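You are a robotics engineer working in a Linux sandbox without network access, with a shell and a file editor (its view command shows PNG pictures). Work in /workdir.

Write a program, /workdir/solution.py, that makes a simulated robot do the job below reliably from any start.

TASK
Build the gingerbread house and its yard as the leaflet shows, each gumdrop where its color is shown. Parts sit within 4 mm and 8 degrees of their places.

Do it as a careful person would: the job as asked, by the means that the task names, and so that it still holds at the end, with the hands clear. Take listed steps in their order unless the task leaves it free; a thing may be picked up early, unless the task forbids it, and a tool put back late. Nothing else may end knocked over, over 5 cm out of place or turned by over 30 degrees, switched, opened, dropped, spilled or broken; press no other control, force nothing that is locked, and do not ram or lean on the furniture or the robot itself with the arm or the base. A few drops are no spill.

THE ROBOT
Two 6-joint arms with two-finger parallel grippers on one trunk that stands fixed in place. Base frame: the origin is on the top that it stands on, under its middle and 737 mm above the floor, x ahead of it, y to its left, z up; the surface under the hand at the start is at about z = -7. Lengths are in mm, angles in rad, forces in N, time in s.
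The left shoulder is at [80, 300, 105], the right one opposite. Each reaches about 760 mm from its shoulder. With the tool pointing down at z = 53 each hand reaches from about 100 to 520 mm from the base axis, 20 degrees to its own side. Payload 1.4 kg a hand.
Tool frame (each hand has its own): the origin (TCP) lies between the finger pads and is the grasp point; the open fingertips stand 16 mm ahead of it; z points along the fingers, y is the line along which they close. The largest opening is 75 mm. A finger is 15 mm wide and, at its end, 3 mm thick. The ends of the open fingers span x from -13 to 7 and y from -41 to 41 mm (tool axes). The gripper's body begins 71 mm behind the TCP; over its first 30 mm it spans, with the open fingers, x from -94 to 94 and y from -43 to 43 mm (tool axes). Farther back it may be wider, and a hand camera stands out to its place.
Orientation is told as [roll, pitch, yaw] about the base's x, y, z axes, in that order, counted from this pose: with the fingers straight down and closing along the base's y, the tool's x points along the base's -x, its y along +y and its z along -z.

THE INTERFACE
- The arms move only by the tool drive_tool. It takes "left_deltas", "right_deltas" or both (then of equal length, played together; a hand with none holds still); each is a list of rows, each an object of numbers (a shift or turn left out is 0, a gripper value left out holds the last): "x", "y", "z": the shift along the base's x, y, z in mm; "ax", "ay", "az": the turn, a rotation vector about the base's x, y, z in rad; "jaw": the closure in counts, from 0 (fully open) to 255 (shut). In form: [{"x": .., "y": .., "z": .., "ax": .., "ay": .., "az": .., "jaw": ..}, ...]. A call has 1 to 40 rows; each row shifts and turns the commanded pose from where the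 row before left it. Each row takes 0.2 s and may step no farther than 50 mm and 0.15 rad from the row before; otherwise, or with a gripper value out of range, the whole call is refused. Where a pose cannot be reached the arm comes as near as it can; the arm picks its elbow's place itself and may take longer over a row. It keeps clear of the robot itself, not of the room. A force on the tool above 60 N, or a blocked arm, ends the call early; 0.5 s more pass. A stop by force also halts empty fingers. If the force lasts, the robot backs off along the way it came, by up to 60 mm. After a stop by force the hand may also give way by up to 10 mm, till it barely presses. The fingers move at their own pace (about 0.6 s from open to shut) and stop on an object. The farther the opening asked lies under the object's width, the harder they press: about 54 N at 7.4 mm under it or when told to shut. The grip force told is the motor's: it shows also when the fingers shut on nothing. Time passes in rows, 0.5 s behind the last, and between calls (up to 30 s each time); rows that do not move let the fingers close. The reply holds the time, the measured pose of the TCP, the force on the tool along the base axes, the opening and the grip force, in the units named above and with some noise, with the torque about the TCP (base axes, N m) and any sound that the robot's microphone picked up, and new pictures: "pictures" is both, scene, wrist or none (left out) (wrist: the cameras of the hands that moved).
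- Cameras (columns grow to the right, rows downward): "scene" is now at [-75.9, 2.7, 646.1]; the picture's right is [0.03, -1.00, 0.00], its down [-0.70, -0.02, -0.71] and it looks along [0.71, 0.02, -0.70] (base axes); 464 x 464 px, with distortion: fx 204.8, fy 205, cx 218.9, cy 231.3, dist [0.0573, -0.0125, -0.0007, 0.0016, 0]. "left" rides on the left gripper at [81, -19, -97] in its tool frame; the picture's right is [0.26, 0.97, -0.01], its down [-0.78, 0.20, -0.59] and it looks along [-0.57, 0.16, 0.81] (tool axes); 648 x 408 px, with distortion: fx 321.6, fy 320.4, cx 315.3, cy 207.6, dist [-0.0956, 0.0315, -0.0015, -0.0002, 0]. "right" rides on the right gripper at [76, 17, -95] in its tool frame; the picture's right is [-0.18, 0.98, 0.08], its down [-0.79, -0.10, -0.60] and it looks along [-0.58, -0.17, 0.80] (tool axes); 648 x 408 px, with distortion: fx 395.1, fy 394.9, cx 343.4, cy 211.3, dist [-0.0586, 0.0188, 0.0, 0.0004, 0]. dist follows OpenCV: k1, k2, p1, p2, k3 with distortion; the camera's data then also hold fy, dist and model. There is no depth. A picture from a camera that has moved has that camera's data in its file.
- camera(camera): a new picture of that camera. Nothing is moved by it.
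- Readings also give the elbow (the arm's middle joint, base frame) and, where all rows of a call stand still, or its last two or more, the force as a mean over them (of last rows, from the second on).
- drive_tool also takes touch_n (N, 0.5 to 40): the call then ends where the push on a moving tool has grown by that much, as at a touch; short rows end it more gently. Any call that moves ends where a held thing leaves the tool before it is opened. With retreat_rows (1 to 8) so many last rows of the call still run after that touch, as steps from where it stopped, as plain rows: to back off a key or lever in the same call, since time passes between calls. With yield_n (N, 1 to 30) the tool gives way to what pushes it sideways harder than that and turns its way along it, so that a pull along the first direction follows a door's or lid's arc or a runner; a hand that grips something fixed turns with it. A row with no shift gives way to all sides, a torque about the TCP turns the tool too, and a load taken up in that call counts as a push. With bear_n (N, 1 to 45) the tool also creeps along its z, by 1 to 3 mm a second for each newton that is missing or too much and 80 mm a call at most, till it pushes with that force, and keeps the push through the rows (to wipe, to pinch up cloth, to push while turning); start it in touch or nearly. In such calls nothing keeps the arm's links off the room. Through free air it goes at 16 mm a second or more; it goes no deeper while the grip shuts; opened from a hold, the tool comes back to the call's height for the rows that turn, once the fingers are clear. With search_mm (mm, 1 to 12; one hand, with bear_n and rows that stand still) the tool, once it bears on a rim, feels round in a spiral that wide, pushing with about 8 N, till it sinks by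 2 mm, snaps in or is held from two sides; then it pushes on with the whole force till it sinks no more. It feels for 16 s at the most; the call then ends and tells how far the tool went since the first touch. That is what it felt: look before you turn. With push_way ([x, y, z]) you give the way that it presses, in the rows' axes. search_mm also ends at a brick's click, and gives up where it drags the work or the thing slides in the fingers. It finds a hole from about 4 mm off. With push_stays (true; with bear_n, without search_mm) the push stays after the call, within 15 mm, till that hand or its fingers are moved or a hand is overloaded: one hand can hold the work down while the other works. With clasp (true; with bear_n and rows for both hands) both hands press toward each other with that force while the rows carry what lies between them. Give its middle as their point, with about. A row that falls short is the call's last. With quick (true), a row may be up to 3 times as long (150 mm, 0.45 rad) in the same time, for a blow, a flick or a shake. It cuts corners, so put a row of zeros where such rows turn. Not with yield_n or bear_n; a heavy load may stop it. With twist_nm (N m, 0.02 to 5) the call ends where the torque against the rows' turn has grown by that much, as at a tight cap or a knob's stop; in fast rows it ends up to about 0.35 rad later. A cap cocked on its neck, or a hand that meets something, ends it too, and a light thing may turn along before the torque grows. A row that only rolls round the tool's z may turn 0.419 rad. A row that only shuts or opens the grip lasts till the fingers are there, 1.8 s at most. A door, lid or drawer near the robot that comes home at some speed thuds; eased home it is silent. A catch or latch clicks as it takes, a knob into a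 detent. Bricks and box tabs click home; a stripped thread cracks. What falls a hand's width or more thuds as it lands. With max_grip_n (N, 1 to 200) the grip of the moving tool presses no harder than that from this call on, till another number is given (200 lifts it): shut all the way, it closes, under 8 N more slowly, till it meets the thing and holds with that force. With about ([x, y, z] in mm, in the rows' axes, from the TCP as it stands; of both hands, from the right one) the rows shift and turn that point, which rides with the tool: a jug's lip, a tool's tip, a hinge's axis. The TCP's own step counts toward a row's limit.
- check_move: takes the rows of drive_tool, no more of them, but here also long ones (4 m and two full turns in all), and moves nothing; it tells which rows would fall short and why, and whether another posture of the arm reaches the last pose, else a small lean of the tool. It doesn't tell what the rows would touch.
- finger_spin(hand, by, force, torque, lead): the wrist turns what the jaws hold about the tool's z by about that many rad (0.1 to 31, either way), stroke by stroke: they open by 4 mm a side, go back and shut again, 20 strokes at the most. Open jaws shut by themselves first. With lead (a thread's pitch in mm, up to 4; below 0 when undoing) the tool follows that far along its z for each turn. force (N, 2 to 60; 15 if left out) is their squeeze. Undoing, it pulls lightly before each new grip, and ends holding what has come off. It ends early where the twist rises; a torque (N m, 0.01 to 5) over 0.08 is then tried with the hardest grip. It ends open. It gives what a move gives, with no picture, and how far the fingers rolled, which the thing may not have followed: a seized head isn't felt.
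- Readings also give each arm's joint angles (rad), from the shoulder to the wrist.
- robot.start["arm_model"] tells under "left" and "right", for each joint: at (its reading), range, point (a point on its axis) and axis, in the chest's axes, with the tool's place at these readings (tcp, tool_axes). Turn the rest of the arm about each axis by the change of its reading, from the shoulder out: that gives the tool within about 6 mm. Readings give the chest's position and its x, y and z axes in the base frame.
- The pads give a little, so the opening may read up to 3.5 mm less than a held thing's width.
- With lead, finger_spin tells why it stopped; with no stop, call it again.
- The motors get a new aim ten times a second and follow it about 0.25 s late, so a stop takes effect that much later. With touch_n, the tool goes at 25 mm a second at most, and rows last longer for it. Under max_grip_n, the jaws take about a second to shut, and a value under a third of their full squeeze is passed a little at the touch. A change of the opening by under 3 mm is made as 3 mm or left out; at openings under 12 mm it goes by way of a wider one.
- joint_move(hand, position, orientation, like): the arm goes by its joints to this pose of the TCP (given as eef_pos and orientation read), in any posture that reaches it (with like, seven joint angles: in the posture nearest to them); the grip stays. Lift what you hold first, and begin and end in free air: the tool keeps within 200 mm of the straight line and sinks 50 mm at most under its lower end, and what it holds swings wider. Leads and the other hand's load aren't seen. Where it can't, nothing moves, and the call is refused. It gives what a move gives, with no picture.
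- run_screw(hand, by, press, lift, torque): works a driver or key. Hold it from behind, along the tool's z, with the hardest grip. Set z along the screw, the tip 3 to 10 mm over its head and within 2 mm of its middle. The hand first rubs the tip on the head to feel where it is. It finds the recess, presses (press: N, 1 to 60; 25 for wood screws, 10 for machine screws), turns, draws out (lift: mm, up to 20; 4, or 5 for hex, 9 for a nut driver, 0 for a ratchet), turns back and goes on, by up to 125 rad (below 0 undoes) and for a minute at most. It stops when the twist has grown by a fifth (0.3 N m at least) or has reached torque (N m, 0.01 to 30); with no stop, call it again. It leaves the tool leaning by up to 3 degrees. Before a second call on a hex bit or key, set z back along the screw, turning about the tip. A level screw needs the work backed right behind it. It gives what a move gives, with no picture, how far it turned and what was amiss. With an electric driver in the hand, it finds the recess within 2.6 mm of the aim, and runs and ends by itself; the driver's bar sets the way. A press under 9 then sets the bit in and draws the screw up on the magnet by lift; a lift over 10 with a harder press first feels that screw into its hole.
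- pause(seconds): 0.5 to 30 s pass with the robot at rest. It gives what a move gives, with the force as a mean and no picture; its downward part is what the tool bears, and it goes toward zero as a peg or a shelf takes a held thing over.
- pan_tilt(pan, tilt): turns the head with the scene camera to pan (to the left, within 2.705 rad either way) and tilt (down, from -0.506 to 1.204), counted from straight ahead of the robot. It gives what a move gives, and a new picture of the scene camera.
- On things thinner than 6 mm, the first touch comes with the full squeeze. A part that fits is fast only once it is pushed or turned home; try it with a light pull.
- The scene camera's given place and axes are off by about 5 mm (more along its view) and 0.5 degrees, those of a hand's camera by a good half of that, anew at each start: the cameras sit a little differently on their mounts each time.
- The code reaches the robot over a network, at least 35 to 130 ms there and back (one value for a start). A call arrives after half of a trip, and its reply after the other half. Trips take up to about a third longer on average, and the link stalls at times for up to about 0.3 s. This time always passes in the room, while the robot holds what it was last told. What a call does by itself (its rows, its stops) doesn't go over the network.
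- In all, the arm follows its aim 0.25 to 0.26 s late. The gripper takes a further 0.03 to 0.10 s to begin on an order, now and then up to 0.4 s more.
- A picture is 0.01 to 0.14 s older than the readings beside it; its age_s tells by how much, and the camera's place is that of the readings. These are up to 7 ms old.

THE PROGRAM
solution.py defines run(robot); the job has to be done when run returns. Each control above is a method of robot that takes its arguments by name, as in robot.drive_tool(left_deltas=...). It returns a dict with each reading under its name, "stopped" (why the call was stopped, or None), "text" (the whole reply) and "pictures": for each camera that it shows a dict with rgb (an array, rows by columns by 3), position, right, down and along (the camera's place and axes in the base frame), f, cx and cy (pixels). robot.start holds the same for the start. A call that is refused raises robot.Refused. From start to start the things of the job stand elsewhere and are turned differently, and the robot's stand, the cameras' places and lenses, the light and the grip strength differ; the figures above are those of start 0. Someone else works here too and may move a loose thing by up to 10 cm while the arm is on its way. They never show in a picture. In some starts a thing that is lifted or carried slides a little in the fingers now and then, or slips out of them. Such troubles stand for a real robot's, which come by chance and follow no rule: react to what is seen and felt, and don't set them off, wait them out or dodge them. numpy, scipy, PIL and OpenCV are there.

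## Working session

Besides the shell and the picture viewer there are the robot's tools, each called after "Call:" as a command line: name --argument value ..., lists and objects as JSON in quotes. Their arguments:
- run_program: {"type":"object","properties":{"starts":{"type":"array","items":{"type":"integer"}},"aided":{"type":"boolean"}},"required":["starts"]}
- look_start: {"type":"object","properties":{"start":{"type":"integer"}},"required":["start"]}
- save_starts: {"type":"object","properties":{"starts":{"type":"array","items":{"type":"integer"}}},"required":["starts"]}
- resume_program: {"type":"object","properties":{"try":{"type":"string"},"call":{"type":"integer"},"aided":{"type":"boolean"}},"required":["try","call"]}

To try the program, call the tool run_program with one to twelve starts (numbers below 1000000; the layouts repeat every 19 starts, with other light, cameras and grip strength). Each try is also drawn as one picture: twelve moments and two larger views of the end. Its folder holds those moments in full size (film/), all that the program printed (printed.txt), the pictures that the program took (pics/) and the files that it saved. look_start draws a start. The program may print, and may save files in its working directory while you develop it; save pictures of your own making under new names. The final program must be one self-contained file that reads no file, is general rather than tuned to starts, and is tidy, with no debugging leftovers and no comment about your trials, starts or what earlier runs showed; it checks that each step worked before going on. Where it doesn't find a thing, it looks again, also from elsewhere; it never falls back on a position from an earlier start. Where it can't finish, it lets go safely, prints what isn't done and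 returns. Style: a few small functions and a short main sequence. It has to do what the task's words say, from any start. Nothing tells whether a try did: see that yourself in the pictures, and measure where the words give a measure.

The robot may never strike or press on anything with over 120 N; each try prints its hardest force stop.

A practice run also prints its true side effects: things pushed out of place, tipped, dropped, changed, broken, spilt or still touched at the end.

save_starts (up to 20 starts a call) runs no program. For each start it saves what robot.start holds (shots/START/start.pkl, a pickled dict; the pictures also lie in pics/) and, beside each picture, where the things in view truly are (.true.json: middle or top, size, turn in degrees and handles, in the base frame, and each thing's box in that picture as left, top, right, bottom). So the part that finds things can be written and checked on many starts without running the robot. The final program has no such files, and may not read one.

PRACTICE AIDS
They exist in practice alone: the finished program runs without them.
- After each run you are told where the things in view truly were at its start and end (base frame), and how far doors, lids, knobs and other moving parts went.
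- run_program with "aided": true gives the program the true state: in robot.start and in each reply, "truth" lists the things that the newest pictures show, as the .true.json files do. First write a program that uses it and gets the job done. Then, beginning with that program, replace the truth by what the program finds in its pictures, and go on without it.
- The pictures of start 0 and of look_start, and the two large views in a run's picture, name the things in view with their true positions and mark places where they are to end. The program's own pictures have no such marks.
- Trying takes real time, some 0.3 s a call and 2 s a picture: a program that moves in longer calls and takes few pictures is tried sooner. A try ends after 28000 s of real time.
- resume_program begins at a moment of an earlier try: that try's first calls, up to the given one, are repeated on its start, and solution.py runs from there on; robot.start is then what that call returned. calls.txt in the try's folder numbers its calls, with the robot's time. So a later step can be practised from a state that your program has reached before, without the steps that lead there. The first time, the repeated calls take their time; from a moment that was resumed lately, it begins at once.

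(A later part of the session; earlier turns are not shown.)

View /workdir/runs/016_start56/film.png

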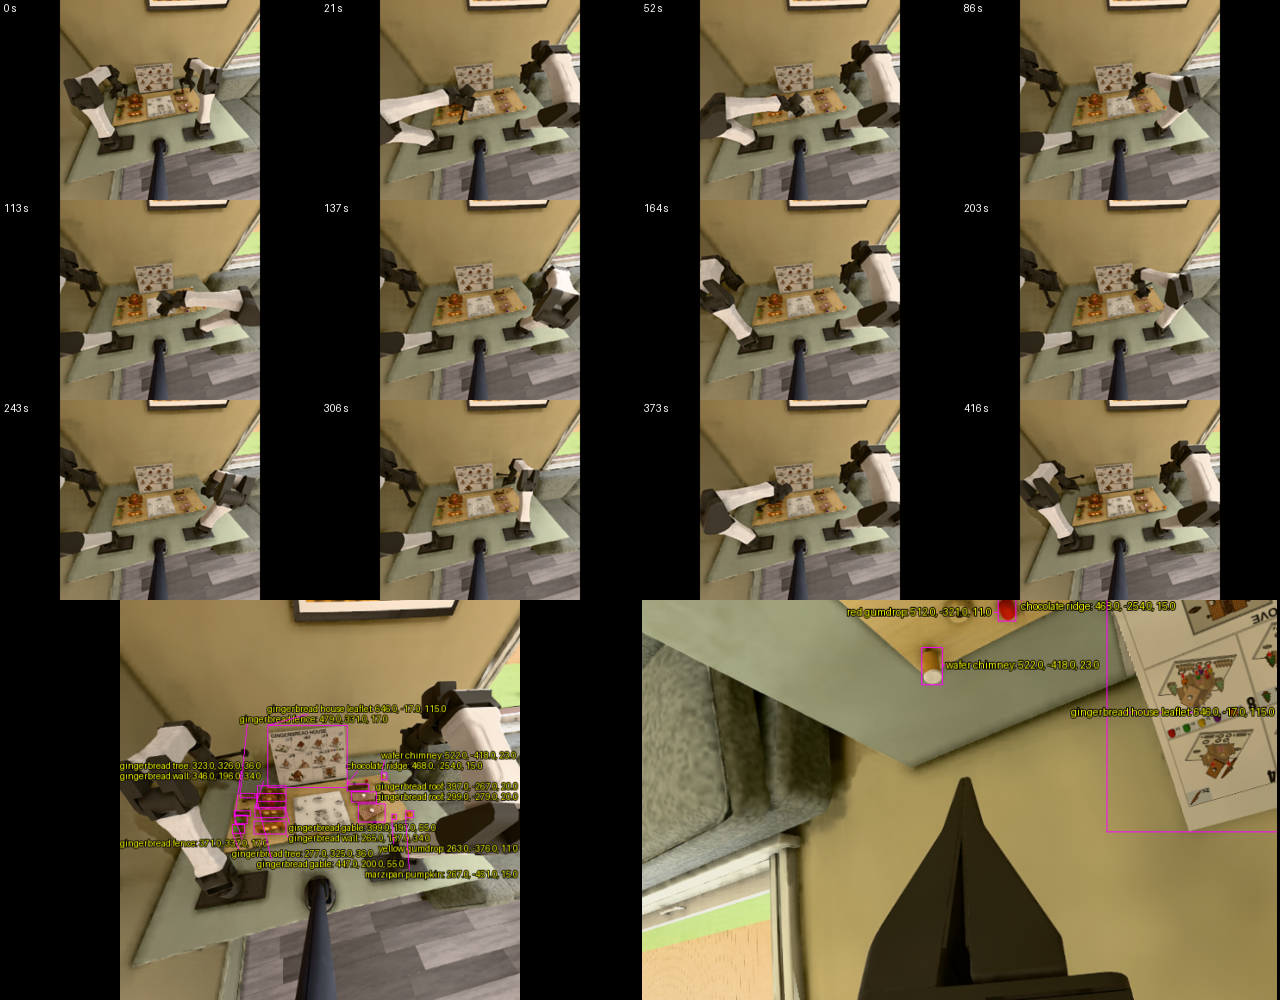

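```bash
cd /workdir && wc -l src/* && cat mk.sh && cat src/00_head.py src/10_geom.py src/15_shape.py src/20_view.py
```

```text
   25 src/00_head.py
  139 src/10_geom.py
  216 src/15_shape.py
   91 src/20_view.py
   85 src/30_cake.py
   61 src/35_kit.py
   81 src/40_fit.py
  111 src/45_find.py
  188 src/50_arm.py
  108 src/60_bench.py
  156 src/65_survey.py
 1261 total
#!/bin/bash
cd /workdir; cat src/*.py "$@" > solution.py; python3 -c "import ast;ast.parse(open('/workdir/solution.py').read())"; cat src/*.py > dev/sol.py
"""Build the gingerbread house and its yard with two arms and their hand cameras.

Everything is reckoned in the cake board's frame (mm): the origin is the middle of the icing,
x points away from the robot, y to the left and z up. The icing beads serve as the target on
which the arms are calibrated. Parts are found and measured by fitting their shapes to pictures.
"""
import itertools
from functools import cached_property
from types import SimpleNamespace

import cv2
import numpy as np
from numpy.linalg import inv, norm
from scipy.spatial import KDTree
from scipy.spatial.distance import cdist
from scipy.spatial.transform import Rotation

X, Y, Z = np.eye(3)
RANDOM = np.random.default_rng(0)


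class Trouble(Exception):
    """A step did not work; the message tells why."""


# ---------------------------------------------------------------- geometry

def pose(shift=(0, 0, 0), turn=(0, 0, 0)):
    """4x4 poses from shifts and rotation vectors; leading axes are broadcast."""
    shift, turn = np.broadcast_arrays(np.array(shift, float), np.array(turn, float))
    out = np.tile(np.eye(4), shift.shape[:-1] + (1, 1))
    out[..., :3, :3] = Rotation.from_rotvec(turn.reshape(-1, 3).copy()).as_matrix().reshape(turn.shape + (3,))
    out[..., :3, 3] = shift
    return out


def turned(axis, angle):
    """Poses turned about a unit axis by each of the angles."""
    cross, angle = np.pad(np.cross(np.eye(3), axis), (0, 1)), np.asarray(angle)[..., None, None]
    return np.eye(4) + np.sin(angle) * cross + (1 - np.cos(angle)) * (cross @ cross)


def sized(frames, factor):
    """The same poses with their shifts multiplied by a factor."""
    frames = np.array(frames)
    frames[..., :3, 3] *= factor
    return frames


def twist(frame):
    """Shift and rotation vector of poses, as six numbers each."""
    turn = Rotation.from_matrix(frame[..., :3, :3].reshape(-1, 3, 3)).as_rotvec()
    return np.concatenate([frame[..., :3, 3], turn.reshape(frame.shape[:-2] + (3,))], -1)


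def step_between(start, end):
    """Shift and turn from one pose to another, in the axes that both are given in."""
    step = twist(end @ inv(start))
    step[..., :3] = end[..., :3, 3] - start[..., :3, 3]
    return step


def stepped(start, step):
    end = pose(turn=step[..., 3:]) @ start
    end[..., :3, 3] = start[..., :3, 3] + step[..., :3]
    return end


def carry(frame, points):
    """Points given in a frame (or in each of many), told in the frame's parent."""
    return np.atleast_2d(points) @ np.swapaxes(frame[..., :3, :3], -1, -2).copy() + frame[..., None, :3, 3]


def unit(vectors):
    return vectors / (norm(vectors, axis=-1, keepdims=True) + 1e-12)


def grid(*axes):
    """All combinations of the given values, one to a row."""
    return np.stack(np.meshgrid(*axes, indexing="ij"), -1).reshape(-1, len(axes)).astype(float)


def sample(image, pixels):
    """The image's values at pixel positions of any array shape."""
    count = pixels.size // 2
    padded = np.zeros((count // 1024 + 1, 1024, 2), np.float32)
    padded.reshape(-1, 2)[:count].reshape(pixels.shape)[:] = pixels
    values = cv2.remap(image, padded, None, cv2.INTER_LINEAR, borderMode=cv2.BORDER_REPLICATE)
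    return values.reshape((-1,) + image.shape[2:])[:count].reshape(pixels.shape[:-1] + image.shape[2:])


def solve(slopes, wanted, weights, sigma):
    """Weighted least squares with a prior of zero +- sigma; gives the answer and its information."""
    information = slopes.T @ (slopes * weights[:, None])
    prior = np.diag(np.asarray(sigma, float) ** -2)
    return np.linalg.solve(information + prior, slopes.T @ (weights * wanted)), information


def cheapest(costs, surcharge):
    """Index and value of the least cost plus surcharge; the surcharge is reckoned only where it can matter."""
    order, best, least = np.argsort(costs), None, np.inf
    for chunk in np.array_split(order, len(order) // 48 + 1):
        chunk = chunk[costs[chunk] < least]
        if not len(chunk):
            break
        totals = costs[chunk] + surcharge(chunk)
        if totals.min() < least:
            best, least = chunk[totals.argmin()], totals.min()
    return best, least


def barred(condition):
    return np.where(condition, np.inf, 0.0)


# ---------------------------------------------------------------- arm kinematics

AXES = np.array([Z, Y, Y, Y, X, Z])
LINKS = np.array([[20, 0, 0], [0, 0, 264], [245, 0, 60], [0, 0, -74], [0, 0, 0], [-44, 0, -166.3]])
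LINK_POSES = pose(LINKS)
JOINT_RANGE = np.array([[-2.0, -1.535, -1.535, -3.1, -1.535, -2.059], [2.0, 2.059, 1.483, -0.035, 1.535, 2.059]])
FINGERS_DOWN = pose(turn=np.pi * Y)
HAND_MASS_CENTRE = np.array([[-43.0, 0, -131]])
SAG_PER_LEVER = np.array([0, 2.4e-5, 4e-6, 5.2e-5, 1.8e-5, 0])
WRIST_PLAY = np.array([0, 0, 0, 0.0026, 0.0033, 0])
SHOULDER_PLAY = 0.0021


def link_frames(joints):
    """The six joint frames and the tool frame, seen from the shoulder."""
    frame, frames = np.eye(4), []
    for i in range(6):
        frames.append(frame @ turned(AXES[i], joints[..., i]))
        frame = frames[-1] @ LINK_POSES[i]
    return np.stack(frames + [frame @ FINGERS_DOWN], -3)


def joint_angles(tool):
    """Joint angles for tool poses seen from the shoulder, and the margin to the arm's limits."""
    hand = tool @ FINGERS_DOWN @ pose(-LINKS[5])
    x, y, z = np.moveaxis(hand[..., :3, 3], -1, 0)
    swing = np.arctan2(y, x)
    wrist = turned(Z, -swing) @ hand
    pitch = np.arctan2(wrist[..., 0, 2], wrist[..., 2, 2])
    side, roll = -np.arcsin(np.clip(wrist[..., 1, 2], -1, 1)), np.arctan2(wrist[..., 1, 0], wrist[..., 1, 1])
    out, up = np.hypot(x, y) - LINKS[0, 0] - LINKS[3, 2] * np.sin(pitch), z - LINKS[3, 2] * np.cos(pitch)
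    upper, fore = norm(LINKS[1]), norm(LINKS[2])
    stretch = (out ** 2 + up ** 2 - upper ** 2 - fore ** 2) / (2 * upper * fore)
    fold = np.arccos(np.clip(stretch, -1, 1))
    lift = np.arctan2(out, up) - np.arctan2(fore * np.sin(fold), upper + fore * np.cos(fold))
    elbow = fold - np.arctan2(LINKS[2, 0], LINKS[2, 2])
    joints = np.stack([swing, lift, elbow, pitch - lift - elbow, side, roll], -1)
    margin = np.minimum(joints - JOINT_RANGE[0], JOINT_RANGE[1] - joints).min(-1)
    return joints, np.minimum(margin, 0.98 - stretch)


def sag(joints):
    """How far the hand's weight turns each joint beyond its reading."""
    frames = link_frames(joints)
    arms = carry(frames[..., 6, :, :], HAND_MASS_CENTRE) - frames[..., :6, :3, 3]
    levers = (np.cross(arms, -Z) * np.einsum("...ijk,ik->...ij", frames[..., :6, :3, :3], AXES)).sum(-1)
    return SAG_PER_LEVER * levers + WRIST_PLAY * np.tanh(levers / 7.5)


# ---------------------------------------------------------------- shapes

GINGER, PIPING, WHITE, RED, YELLOW, GREEN, PURPLE, ORANGE, CHOCOLATE, WAFER = range(10)
PIXELS_PER_MM = 4


def walk(ring, spacing):
    """Evenly spread points on a counterclockwise ring, with outward normals and the lengths they stand for."""
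    found = []
    for start, end in zip(ring, np.roll(ring, -1, 0)):
        length = norm(end - start)
        count = int(length / spacing) + 1
        points = start + np.outer(np.arange(0.5, count) / count, end - start)
        found.append(np.c_[points, np.tile([*unit(end - start)[::-1] * (1, -1), length / count], (count, 1))])
    found = np.vstack(found)
    return found[:, :2], found[:, 2:4], found[:, 4]


def table(*columns):
    """Rows of numbers from columns that are arrays, or constants for all rows."""
    count = len(columns[0])
    return np.hstack([np.broadcast_to(column, (count, np.shape(np.atleast_1d(column))[-1])) for column in columns])


class Solid:
    """A body made from flat rings.

    Rows of skin: point, normal, area, colour.
    Rows of edges: point, the normals on both sides, tangent, and the colour inside."""

    def __init__(self, rings, frame):
        self.rings, self.frame = [np.array(ring, float) for ring in rings], frame
        self.corner = self.rings[0].min(0) - 70
        self.canvas = np.zeros(np.int32((np.ptp(self.rings[0], axis=0) + 140) * PIXELS_PER_MM)[::-1], np.uint8)
        inside = cv2.fillPoly(self.canvas.copy(), [self.fixed_point(ring) for ring in self.rings], 1, shift=4)
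        self.field = (cv2.distanceTransform(1 - inside, cv2.DIST_L2, 5) + inside
                      - cv2.distanceTransform(inside, cv2.DIST_L2, 5)) / PIXELS_PER_MM

    def on_canvas(self, flat):
        return (np.asarray(flat) - self.corner) * PIXELS_PER_MM

    def fixed_point(self, flat):
        return np.int32(np.round(self.on_canvas(flat) * 16))

    def placed(self, rows, vectors):
        """Rows that begin with a point and so many vectors, told in the shape's frame."""
        rows = np.vstack(rows)
        rows[:, :3 + 3 * vectors] = (rows[:, :3 + 3 * vectors].reshape(-1, 3) @ self.frame[:3, :3].T).reshape(len(rows), -1)
        rows[:, :3] += self.frame[:3, 3]
        return rows


class Slab(Solid):
    """An outline with holes, extruded along its frame's z; marks are painted on the faces named by sides."""

    def __init__(self, rings, thickness, colour, frame, marks=(), sides=(1, -1), spacing=2.0):
        super().__init__(rings, frame)
        self.half, paint = thickness / 2, self.canvas + colour
        for shade, ring in marks:
            cv2.fillPoly(paint, [self.fixed_point(ring)], shade, shift=4)
        spots = grid(*map(np.arange, self.rings[0].min(0) + 0.7, self.rings[0].max(0), [spacing] * 2))
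        spots = spots[sample(self.field, self.on_canvas(spots)) < -0.4]
        shades = paint[tuple(np.int32(self.on_canvas(spots).round()).T[::-1])][:, None]
        skin = [table(spots, side * self.half, side * Z, spacing ** 2, shades if side in sides else colour) for side in (1, -1)]
        edges = [self.piping(paint == PIPING, side) for side in sides if marks]
        for ring in self.rings:
            points, normals, lengths = walk(ring, spacing)
            turns = walk(ring, np.inf)[1]
            for side in (1, -1):
                edges.append(table(points, side * self.half, side * Z, normals, 0, normals[:, ::-1] * (-1, 1), 0, colour))
                edges.append(table(ring, side * self.half / 3, turns, 0, np.roll(turns, 1, 0), 0, Z, colour))
                skin.append(table(points, side * self.half / 2, normals, 0, lengths[:, None] * self.half, colour))
        self.skin, self.edges = self.placed(skin, 1), self.placed(edges, 3)

    def piping(self, white, side):
        """Edges of the white icing on one face; their second normal points away from the white."""
        white = np.uint8(white)
        columns, rows = np.vstack(cv2.findContours(white, cv2.RETR_LIST, cv2.CHAIN_APPROX_NONE)[0])[::11, 0].T
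        away = -unit(np.dstack(np.gradient(cv2.GaussianBlur(np.float32(white), (0, 0), 2)))[rows, columns, ::-1])
        points = np.c_[columns, rows] / PIXELS_PER_MM + self.corner + away * 0.5 / PIXELS_PER_MM
        return table(points, side * (self.half + 0.1), side * Z, away * 1e-3, side, away[:, ::-1] * (-1, 1), 0, PIPING)

    def distance(self, points):
        across, along = sample(self.field, self.on_canvas(points[..., :2])), abs(points[..., 2]) - self.half
        return np.hypot(across.clip(0), along.clip(0)) + np.maximum(across, along).clip(max=0)


class Spun(Solid):
    """A profile of radii and heights, spun round its frame's z."""

    def __init__(self, profile, colour, frame=np.eye(4)):
        super().__init__([mirrored(profile)], frame)
        points, normals, lengths = walk(self.rings[0], 2.0)
        turns, step = walk(self.rings[0], np.inf)[1], np.pi / 16
        skin, edges = [], []
        for angle in np.arange(0, np.pi, step):
            left, here, right = ([[np.cos(a), np.sin(a), 0], Z] for a in (angle - step / 2, angle, angle + step / 2))
            areas = (lengths * abs(points[:, 0]) * step)[:, None]
            skin.append(table(points @ here, normals @ here, areas, colour))
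            edges.append(table(points @ here, normals @ left, normals @ right, normals[:, ::-1] * (-1, 1) @ here, colour))
            edges.append(table(self.rings[0] @ here, turns @ here, np.roll(turns, 1, 0) @ here, np.cross(*here), colour))
        self.skin, self.edges = self.placed(skin, 1), self.placed(edges, 3)

    def distance(self, points):
        return sample(self.field, self.on_canvas(np.stack([norm(points[..., :2], axis=-1), points[..., 2]], -1)))


class Shape:
    """Solids that are joined into one thing. Its skin is shuffled, with points near edges rather first."""

    def __init__(self, *solids):
        self.solids = solids
        skin, edges = np.vstack([solid.skin for solid in solids]), np.vstack([solid.edges for solid in solids])
        self.low, self.high = edges[:, :3].min(0), edges[:, :3].max(0)
        self.middle = (self.low + self.high) / 2
        skin = skin[self.distance(skin[:, :3] + 0.8 * skin[:, 3:6]) > 0.2]
        self.skin = skin[np.argsort(RANDOM.random(len(skin)) * (3 + KDTree(edges[:, :3]).query(skin[:, :3])[0]))]
        self.edges = edges[self.distance(edges[:, :3] + unit(edges[:, 3:6] + edges[:, 6:9])) > 0.2]

    def distance(self, points):
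        return np.min([solid.distance(carry(inv(solid.frame), points)) for solid in self.solids], 0)

    def hides(self, points, eye):
        """Whether the shape lies between each point and the eye."""
        ways = unit(eye - points) + 1e-9
        crossings = (np.array([self.low, self.high])[:, None] - points) / ways
        enter = crossings.min(0).max(1).clip(0.5)
        leave = np.minimum(crossings.max(0).min(1), norm(eye - points, axis=1))
        hit = enter < leave
        if hit.any():
            depths = np.linspace(enter[hit], leave[hit], 18)[1:-1, :, None]
            hit[hit] = self.distance(points[hit] + depths * ways[hit]).min(0) < -0.3
        return hit

    def contour(self, eye):
        """The edges that show from the eye: points, tangents, outward vectors (zero on creases) and colours."""
        points, first, second, tangents, colours = np.split(self.edges, [3, 6, 9, 12], 1)
        ways = unit(eye - points)
        facing, bend = np.array([(first * ways).sum(1), (second * ways).sum(1)]), (first * second).sum(1)
        rim = facing.prod(0) < 0
        crease, mark = (facing.min(0) > 0.12) & (bend < 0.6), (facing.min(0) > 0.3) & (bend > 0.99999) & (first != second).any(1)
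        keep = rim | crease | mark
        outward = rim[:, None] * (first + second) + mark[:, None] * unit(second - first)
        return points[keep], tangents[keep], outward[keep], np.int32(colours[keep, 0])


class Thing:
    """A shape at a pose."""

    def __init__(self, shape, frame=np.eye(4)):
        self.shape, self.pose = shape, frame

    @property
    def middle(self):
        return carry(self.pose, self.shape.middle)[0]

    def hides(self, points, eye):
        return self.shape.hides(carry(inv(self.pose), points), carry(inv(self.pose), eye))


def clearance(things, centres, radii, enough=25.0):
    """The least gap between each set of balls and the things, told up to a gap that is enough."""
    gaps = np.full(centres.shape[:-1], enough)
    radii = np.broadcast_to(radii, gaps.shape)
    for thing in things:
        local = carry(inv(thing.pose), centres)
        beyond = abs(local - thing.shape.middle) - (thing.shape.high - thing.shape.middle)
        near = np.maximum.reduce(np.moveaxis(beyond, -1, 0).copy()) < radii + enough
        if near.any():
            gaps[near] = np.minimum(gaps[near], thing.shape.distance(local[near]) - radii[near])
    return gaps.min(-1)


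def mirrored(half):
    """A ring from its right half, given from the bottom up."""
    return np.r_[half, np.multiply(half, (-1, 1))[::-1]]


def rectangle(x, y, half_x, half_y):
    return mirrored([(half_x, -half_y), (half_x, half_y)]) + (x, y)


def circle(x, y, radius):
    """A clockwise ring, as a hole needs it."""
    angles = np.arange(16) * np.pi / 8
    return np.c_[x + radius * np.sin(angles), y + radius * np.cos(angles)]


def stroke(start, end, width):
    across = unit(np.subtract(end, start))[::-1] * (width / 2, -width / 2)
    return np.array([start + across, end + across, end - across, start - across])


class Block(Shape):
    """A plain box between two corners that only has to be kept clear of."""

    def __init__(self, low, high):
        self.low, self.high = np.array(low, float), np.array(high, float)
        self.middle = (self.low + self.high) / 2

    def distance(self, points):
        beyond = abs(points - self.middle) - (self.high - self.middle)
        return norm(beyond.clip(0), axis=-1) + beyond.max(-1).clip(max=0)


class Balls(Block):
    """A cluster of balls that has to be kept clear of."""

    def __init__(self, centres, radii):
        super().__init__((centres - radii[:, None]).min(0), (centres + radii[:, None]).max(0))
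        self.centres, self.radii = centres, radii

    def distance(self, points):
        return (cdist(points.reshape(-1, 3), self.centres) - self.radii).min(1).reshape(points.shape[:-1])


# ---------------------------------------------------------------- pictures

def ramp(values, zero, one):
    return ((values - zero) / (one - zero)).clip(0, 1)


class View:
    """A picture, freed of its lens's distortion, with its camera's pose."""

    def __init__(self, picture):
        axes = Rotation.from_matrix(np.transpose([picture["right"], picture["down"], picture["along"]]))
        self.pose = self.reading = pose(picture["position"], axes.as_rotvec())
        self.lens = np.array([[picture["f"], 0, picture["cx"]], [0, picture.get("fy", picture["f"]), picture["cy"]], Z])
        size, distortion = picture["rgb"].shape[1::-1], np.array(picture.get("dist", np.zeros(5)), float)
        source = cv2.initUndistortRectifyMap(self.lens, distortion, None, self.lens, size, cv2.CV_32FC2)[0]
        self.rgb = cv2.remap(picture["rgb"], source, None, cv2.INTER_CUBIC, borderMode=cv2.BORDER_REPLICATE)
        self.log = np.log(cv2.GaussianBlur(np.float32(self.rgb), (0, 0), 0.7) + 10)
        self.free = np.pad(np.float32(((source > 0) & (source < size)).all(2))[3:-3, 3:-3], 3)
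        self.cast, self.wood_hue = np.zeros(3), 0.55

    @cached_property
    def colours(self):
        """For each colour of the kit, how well each pixel matches it, from 0 to 1."""
        red, green, blue = cv2.split(np.exp(self.log - np.float32(self.cast)))
        rosy, sunny, ratio = red - green, green - blue, np.log(red / green)
        brown = (ramp(rosy - self.wood_hue * sunny, 3, 8) * ramp(rosy - 0.05 * green, 7, 15)
                 * ramp(ratio, 1, 0.8) * ramp(sunny + 0.1 * green, 5, 15))
        leafy = ramp(0.3 * np.log(green / blue) - ratio, 0.28, 0.42) * ramp(rosy, 5, -10)
        white = ramp(sunny, 32, 18) * ramp(rosy - 0.5 * sunny, -20, -12) * ramp(rosy, 35, 15) * ramp(green, 90, 130)
        iced = cv2.morphologyEx(np.maximum(brown, leafy), cv2.MORPH_CLOSE, np.ones((7, 7)))
        return {GINGER: np.maximum(brown, 0.9 * iced * (1 - leafy)),
                PIPING: np.maximum(iced, 0.5 * white),
                CHOCOLATE: np.maximum(0.6 * brown, ramp(ratio, 0.25, 0.36) * ramp(red, 150, 110) * ramp(ratio, 1, 0.8)),
                ORANGE: brown * (0.4 + 0.6 * ramp(rosy, 40, 60)),
                WHITE: white * (1 - 0.6 * cv2.blur(white, (121, 121))),
                RED: np.maximum(ramp(ratio, 0.65, 0.95), ramp(rosy - 2 * sunny.clip(0), 25, 55)) * ramp(sunny, -35, -15),
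                YELLOW: ramp(sunny - abs(rosy), 35, 65) * ramp(rosy, -20, -5),
                WAFER: ramp(sunny, 42, 58) * ramp(rosy, 10, 22) * (1 - brown),
                GREEN: np.maximum(ramp(rosy, -40, -60), leafy),
                PURPLE: ramp(sunny, -15, -40) * ramp(rosy, 10, 25)}

    @cached_property
    def over_table(self):
        rays = grid(*map(np.arange, self.free.shape), [1])[:, [1, 0, 2]] @ inv(self.lens).T @ self.pose[:3, :3].T
        met = self.eye + rays * ((self.eye[2] - TABLE_Z) / (-rays[:, 2:]).clip(1e-3))
        leaflet = (met[:, 0] > 205) & (abs(met[:, 1]) < 230)
        return np.float32((abs(met[:, :2]) < (300, 600)).all(1) & ~leaflet).reshape(self.free.shape)

    @property
    def eye(self):
        return self.pose[:3, 3]

    def pixels(self, points, frame=np.eye(4)):
        """Where points that are given in a frame (or in each of many) show."""
        matrix = (self.lens @ (inv(self.pose) @ frame)[..., :3, :]).astype(points.dtype)
        seen = matrix[..., :3] @ np.swapaxes(points, -1, -2) + matrix[..., 3:]
        return np.swapaxes(seen[..., :2, :] / np.maximum(seen[..., 2:, :], 1e-3), -1, -2)

    def slopes(self, points, pivot):
        """How the points' pixels move with each of the six small motions of the pivot frame."""
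        steps = np.diag([1e-2] * 3 + [1e-4] * 3)
        moved = self.pixels(points, pivot @ pose(steps[:, :3], steps[:, 3:]) @ inv(pivot))
        return np.moveaxis(moved - self.pixels(points), 0, -1) / steps.diagonal()

    def cover(self, corners):
        """Mark the picture as hidden behind a convex body."""
        corners = corners[(corners - self.eye) @ self.pose[:3, 2] > 8]
        if len(corners):
            outline = cv2.convexHull(np.int32(self.pixels(corners).round()))
            cv2.fillConvexPoly(self.free, outline, 0)
            cv2.polylines(self.free, [outline], True, 0, 7)

    def unexplained(self, things):
        """The mask of the pixels that look at the work area and show neither a hand nor one of the things."""
        mask = self.free * self.over_table
        for thing in things:
            depth = (thing.middle - self.eye) @ self.pose[:3, 2]
            columns, rows = np.int32(self.pixels(thing.shape.skin[:, :3], thing.pose).clip(0, np.subtract(mask.shape[::-1], 1))).T
            dots, size = np.zeros(mask.shape, np.uint8), int(2 * self.lens[0, 0] / max(depth, 60)) * 2 + 1
            dots[rows, columns] = self.free[rows, columns]
            mask[cv2.dilate(dots, np.ones((size, size))) > 0] = 0
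        return mask

    def shows(self, points, things=()):
        """Whether each point is in the picture, and hidden neither by a hand nor by one of the things."""
        shown = sample(self.free, self.pixels(points)) > 0.99
        for thing in things:
            shown[shown] = ~thing.hides(points[shown], self.eye)
        return shown
```

```bash
cd /workdir && cat src/30_cake.py src/35_kit.py src/40_fit.py
```

```text
# ---------------------------------------------------------------- the cake board

ICING_HALF = (105.8, 125.0)
GABLE_X = (69.3, -11.65)
HOUSE_X = 28.83
TREE_AT, FENCE_AT, PUMPKIN_AT = (28.83, 100.2), (-88.7, 78.95), (-43.45, -78.9)
GUMDROPS_AT = grid((-48.25, -84.85), (19.25, -19.25))


def groove(x, y, half, count, stop):
    """Beads (x, y, z, radius, half height) of two rows with a stop at each end."""
    spots = np.r_[grid((-6.35, 6.35), np.linspace(-half, half, count)), grid((-2.9, 2.9), (-stop, stop))]
    return np.c_[spots + (x, y), np.tile((3.66, 3.0, 3.97), (len(spots), 1))]


def ring(x, y, radius, count):
    angles = np.arange(count) * 2 * np.pi / count
    return np.c_[x + radius * np.sin(angles), y - radius * np.cos(angles), np.tile((2.3, 2.6, 2.7), (count, 1))]


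def bead_heights(beads, points, eye):
    """At what share of its height a bead is met on the way from each point to the eye; 0 if none is."""
    radii = beads[:, [3, 3, 4]]
    start, way = (points[:, None] - beads[:, :3]) / radii, unit((eye - points)[:, None] / radii)
    along = -(start * way).sum(-1)
    inside = 0.98 - (start * start).sum(-1) + along * along
    heights = (along + np.sqrt(abs(inside))) * way[..., 2] * radii[:, 2] / (beads[:, 2] + beads[:, 4])
    return np.where(inside > 0, heights, 0).max(1).clip(0)


BEADS = ([groove(x, 0, 25.95, 12, 67.4) for x in GABLE_X] + [ring(*PUMPKIN_AT, 12.9, 17)]
         + [ring(x, y, 11.5, 15) for x, y in GUMDROPS_AT]
         + [groove(TREE_AT[0], side * TREE_AT[1], 6.9, 4, 14.35) for side in (1, -1)]
         + [groove(FENCE_AT[0], side * FENCE_AT[1], 21.2, 10, 35.65) for side in (1, -1)])


def bead_patches(eye):
    """For each group of beads: points on the icing, and how bright each looks from the eye."""
    for beads in BEADS:
        low, high = beads.min(0) - 12, beads.max(0) + 12
        points = grid(np.arange(low[0], high[0], 2), np.arange(low[1], high[1], 2), [0])
        gaps = norm(points[:, None, :2] - beads[:, :2], axis=2)
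        points, gaps = points[gaps.min(1) < 12], gaps[gaps.min(1) < 12]
        shade = 1 - 0.7 * np.tanh(0.5 * np.exp(-gaps ** 2 / 50).sum(1))
        heights = bead_heights(beads, points, eye)
        yield points, np.where(heights > 0, 0.25 + 0.7 * heights ** 2, shade)


def cake_contour(eye):
    """Points and tangents of the beads' outlines and of the icing's far edges."""
    found = []
    angles = np.arange(10)[:, None] * np.pi / 5
    for beads in BEADS:
        radii = beads[:, None, [3, 3, 4]]
        way = unit((eye - beads[:, None, :3]) / radii)
        across = unit(np.cross(way, (0.3, 0.1, 0)))
        rim = across * np.cos(angles) + np.cross(way, across) * np.sin(angles)
        edge = np.concatenate([beads[:, None, :3] + rim * radii, np.cross(way, rim) * radii], 2).reshape(-1, 6)
        found.append(edge[(edge[:, 2] > 0.7) & (bead_heights(beads, edge[:, :3], eye) == 0)])
    corners = np.pad(rectangle(0, 0, *ICING_HALF), ((0, 0), (0, 1)))
    for start, end in zip(corners, np.roll(corners, -1, 0)):
        if np.cross(end - start, eye - start)[2] > 0:
            found.append(table(np.linspace(start, end, 62)[1:-1], end - start))
    found = np.vstack(found)
    return found[:, :3], unit(found[:, 3:])


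def find_cake(view):
    """The cake board's rough pose in the base frame: a rectangle that is bluer than the wood round it."""
    blueness = view.log[..., 2] - view.log[..., 0]
    spots = grid(np.arange(-300, 301, 2), np.arange(-360, 361, 2), [0])
    best = (0, None)
    for yaw in np.radians(np.arange(-20, 21)):
        frame = pose((320, 0, 13), yaw * Z)
        top = sample(blueness, view.pixels(spots, frame)).reshape(301, 361)
        rises = [cv2.blur((np.roll(top, -2, axis) - np.roll(top, 2, axis)).clip(-0.3, 0.3), size)
                 for axis, size in enumerate([(121, 1), (1, 101)])]
        for scale in np.arange(0.94, 1.07, 0.015):
            halves = np.int32((np.add(ICING_HALF, 5) * scale / 2).round())
            score = sum(np.roll(rises[i], halves[i], i) - np.roll(rises[i], -halves[i], i) for i in (0, 1))
            if score.max() > best[0]:
                best = (score.max(), frame @ pose(spots[score.argmax()]))
    return best[1]


# ---------------------------------------------------------------- the kit

WOOD_Z, TABLE_Z = -8.0, -20.0
ROOM = [((-200, -60, -20), (0, 60, 800)), ((-300, 590, -20), (900, 700, 900)), ((640, -900, -20), (800, 700, 900)),
        ((20, 255, -20), (110, 345, 145)), ((20, -345, -20), (110, -255, 145)),
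        ((20, 195, -20), (100, 405, 20)), ((20, -405, -20), (100, -195, 20))]
FIXTURES = [((-600, -900, -200), (600, 900, -20)), ((-125, -424, -50), (193, 424, -8)), ((-110.7, -130, -50), (110.7, 130, 0))]
RACKS = ([((x + side - 3, near, -20), (x + side + 3, far, 4)) for x, side in grid((-64, 4.5, 71.5, 138.5), (-6.5, 6.5))
          for near, far in ((203, 261), (346, 385))]
         + [((x - 25, y - 4, -20), (x + 25, y + 4, 0.5)) for x, y in grid((-63, 22), (-193, -261))]
         + [((96, y - 4, -20), (125, y + 4, 0.5)) for y in (-203, -251)] + [((111, -346, -20), (131, -326, 4))])
LEAFLET = pose((203, 0, TABLE_Z), 0.61 * Y)


class Kind(Shape):
    """The shape of a part, with the stances in which it rests on a level top."""

    def __init__(self, name, tilts, *solids):
        super().__init__(*solids)
        self.name = name
        turns = turned(Y, np.radians(tilts)) @ pose(-self.middle)
        self.stances = pose(-carry(turns, self.edges[:, :3]).min(1) * Z) @ turns


def plate(name, half_outline, marks):
    """An upright piece of gingerbread that faces along x."""
    return Kind(name, (0, 90), Slab([mirrored(half_outline)], 6, GINGER, np.eye(4)[:, [1, 2, 0, 3]], marks))


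def window(x, y, half_x, half_y):
    panes = [rectangle(x + i * (half_x - 0.65), y + j * (half_y - 0.65), half_x / 2 - 1.1, half_y / 2 - 1.1)
             for i, j in grid((0.5, -0.5), (0.5, -0.5))]
    return [(PIPING, rectangle(x, y, half_x, half_y))] + [(WAFER, pane) for pane in panes]


GABLE = plate("gable", [(63.7, 0), (63.7, 59.5), (57.6, 64.4), (52.6, 58), (43.7, 66), (42.6, 64), (42.6, 31.8), (35.1, 31.8),
               (35.1, 71.2), (33.5, 75.8), (10.3, 96.1), (2.6, 96.1), (2.6, 104.5), (1.6, 106.7)],
              [(PIPING, rectangle(0, 27.9, 13.8, 20.1)), (RED, rectangle(0, 27.9, 12.1, 18.4)), *window(0, 68.55, 9, 8.75)]
              + [(PIPING, stroke((side * 12.1, 9.5), (-side * 12.1, 46.3), 1.1)) for side in (1, -1)]
              + [(PIPING, circle(side * (9.1 + 5.4 * i), 90.8 - 4.83 * i, 1.8)) for side in (1, -1) for i in range(5)])
WALL = plate("wall", [(35.5, 0), (36.7, 5), (36.7, 32), (44.3, 32), (44.3, 5), (45.5, 0), (57.8, 0), (57.8, 63.6)],
             window(16.95, 31.4, 10.05, 11.8) + window(-16.95, 31.4, 10.05, 11.8))
FENCE = plate("fence", [(31.8, 0), (31.8, 25), (27.3, 30.8), (22.65, 25), (22.65, 19.3), (18.3, 19.3), (18.3, 25), (13.65, 30.8),
               (9, 25), (9, 19.3), (4.65, 19.3), (4.65, 25), (0.1, 30.8)],
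              [(PIPING, rectangle(13.65 * i, 15.5, 1.2, 11.3)) for i in range(-2, 3)] + [(PIPING, rectangle(0, 13.8, 30.4, 0.9))])
TREE = plate("tree", [(10.6, 0), (10.6, 13.6), (21.2, 13.6), (11.3, 32.6), (16.3, 32.6), (7.5, 49.6), (11.2, 49.6), (0.1, 69)],
             [(GREEN, mirrored([(18.5, 14.6), (9, 32.6), (14, 33), (5.2, 49.6), (8.9, 50), (0, 65)]))]
             + [(PIPING, circle(x, y, 2.3)) for x, y in mirrored([(8.5, 20.2), (0, 24.4), (4.2, 38.3), (0, 54)])])
LATTICE = [(PIPING, stroke((x - 7.24, y - side * 6.25), (x + 7.24, y + side * 6.25), 1.3))
           for x, y, side in grid(np.arange(-3.5, 4) * 14.48, np.arange(-1.5, 2) * 12.5, (1, -1))]
ROOF = Kind("roof", [0], Slab([rectangle(0, 0, 59.4, 26.9)], 6, GINGER, pose(3 * Z), LATTICE, sides=[1]),
             Spun([(9.8, 5), (9.8, 18.3)], WHITE), Spun([(10.5, 10.5), (10.5, 13.8)], RED))
RIDGE = Kind("ridge", [0], Slab([rectangle(0, 0, 57.8, 10.5)] + [circle(x, 0, 4.3) for x in (-40.5, 0, 40.5)], 8.7, CHOCOLATE, pose(4.35 * Z)))
CHIMNEY = Kind("chimney", (0, 88, 180), Spun([(2.8, 0), (3.65, 2), (3.65, 11.2), (9.35, 11.2), (9.35, 39)], WAFER), Spun([(10.3, 38), (10.3, 41.3)], WHITE))
PUMPKIN = Kind("pumpkin", [0], Spun([(7, 0), (11.5, 3), (13.5, 7), (13.9, 10), (13.4, 14), (11, 18), (6, 20.5)], ORANGE),
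                Spun([(2, 19), (2, 25.5)], GREEN))
GUMDROPS = {colour: Kind(name + " gumdrop", (0, 92), Spun([(8.2, 0), (8, 7), (7.5, 11), (6, 15.5), (3, 18)], colour))
            for colour, name in {RED: "red", YELLOW: "yellow", GREEN: "green", PURPLE: "purple"}.items()}
KIT = [ROOF, ROOF, GABLE, GABLE, WALL, WALL, RIDGE, TREE, TREE, FENCE, FENCE, PUMPKIN, *GUMDROPS.values(), CHIMNEY]


# ---------------------------------------------------------------- fitting shapes to pictures

ACROSS = np.arange(-10, 10.1, 0.5)


def edge_evidence(view, points, tangents, outward=None, colours=None):
    """How much of an edge the picture has at each step along a contour's normals.

    Where the outward direction is known, an edge counts more if it has the right colour inside."""
    pixels = view.pixels(points)
    along = unit(view.pixels(points + 0.1 * tangents) - pixels)
    normals = along[:, ::-1] * (1, -1)
    if outward is not None:
        normals[((view.pixels(points + 0.1 * outward) - pixels) * normals).sum(1) < 0] *= -1
    lines = pixels[:, None] + ACROSS[:, None] * normals[:, None]
    change = np.gradient(sum(sample(view.log, lines + k * along[:, None]) for k in (-1, 0, 1)) / 3, 0.5, axis=1)
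    rise = np.sqrt((change ** 2).mean(2))
    peak = (rise >= np.roll(rise, 1, 1)) & (rise >= np.roll(rise, -1, 1)) & (abs(ACROSS) < ACROSS[-1])
    evidence = peak * (rise / (rise + 0.03)) ** 2
    for colour in set(colours[outward.any(1)]) if outward is not None else ():
        rows = outward.any(1) & (colours == colour)
        inside = sample(view.colours[colour], lines[rows] - 2 * normals[rows, None])
        evidence[rows] *= change[rows].sum(2) < 0 if colour in (PIPING, WHITE) else 0.4 + 0.6 * inside
    return view, points, normals, (2 * evidence + np.roll(evidence, 1, 1) + np.roll(evidence, -1, 1)) / 4


def align(edges, pivot, sigma, spreads):
    """The small motion that lays contours on the pictures' edges, given the evidence for each."""
    slopes = np.vstack([np.einsum("nai,na->ni", view.slopes(points, pivot), normals) for view, points, normals, _ in edges])
    evidence, step = np.vstack([edge[3] for edge in edges]), np.zeros(6)
    for spread in np.repeat(spreads, 4):
        pull = evidence * np.exp(-0.5 * ((ACROSS - (slopes @ step)[:, None]) / spread) ** 2) / spread + 1e-12
        step, information = solve(slopes, pull @ ACROSS / pull.sum(1), pull.sum(1) / 15, sigma)
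    return SimpleNamespace(motion=pivot @ pose(step[:3], step[3:]) @ inv(pivot), information=information,
                           count=len(pull), quality=pull.sum() / (len(pull) + 10))


def match_beads(view, things, reach, stride):
    """For each group of beads in sight: its middle, its weight and its likeness at shifts in the picture."""
    grey = cv2.GaussianBlur(view.log.mean(2), (0, 0), 0.7 * stride)
    shifts = grid(*[np.arange(-reach, reach + 1, stride)] * 2)
    found = []
    for points, brightness in bead_patches(view.eye):
        shown = view.shows(points, things)
        if shown.sum() >= 120:
            seen = sample(grey, view.pixels(points[shown])[:, None] + shifts)
            seen -= seen.mean(0)
            likeness = unit(brightness[shown] - brightness[shown].mean()) @ seen
            likeness /= np.sqrt((seen ** 2).sum(0) + len(seen) * 0.03 ** 2)
            found.append((points[shown].mean(0), min(1, shown.sum() / 400), likeness))
    return (shifts, *map(np.array, zip(*found))) if found else None


def shift_camera(view, middles, shifts, weights, sigma):
    """Move the view's camera so that most of the middles show shifted as told."""
    slopes, trust = view.slopes(middles, view.pose), weights
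    for _ in range(6):
        step = solve(slopes.reshape(-1, 6), shifts.ravel(), 2 * trust.repeat(2), sigma)[0]
        trust = weights / (1 + ((slopes @ step - shifts) ** 2).sum(1) / 4)
    view.pose = view.pose @ inv(pose(step[:3], step[3:]))


def locate_camera(view, things, searches, sigma):
    """Correct the view's pose by the beads that it shows; searches are (reach, stride) in pixels."""
    for reach, stride in searches:
        matches = match_beads(view, things, reach, stride)
        if matches:
            shifts, middles, weights, likeness = matches
            if reach > 30:
                side = 2 * reach // stride + 1
                near = [cv2.dilate(row.reshape(side, side), np.ones((3, 3))).ravel() for row in likeness]
                likeness[:] = weights @ (near + 0.3 * likeness) / weights.sum()
            shift_camera(view, middles, shifts[likeness.argmax(1)], weights * likeness.max(1).clip(0) ** 2, sigma)
    for spreads in ((2, 1.4, 1), (1, 0.8)):
        points, tangents = cake_contour(view.eye)
        shown = view.shows(points, things)
        fit = align([edge_evidence(view, points[shown], tangents[shown])], view.pose, sigma, spreads)
        view.pose = inv(fit.motion) @ view.pose
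    return fit
```

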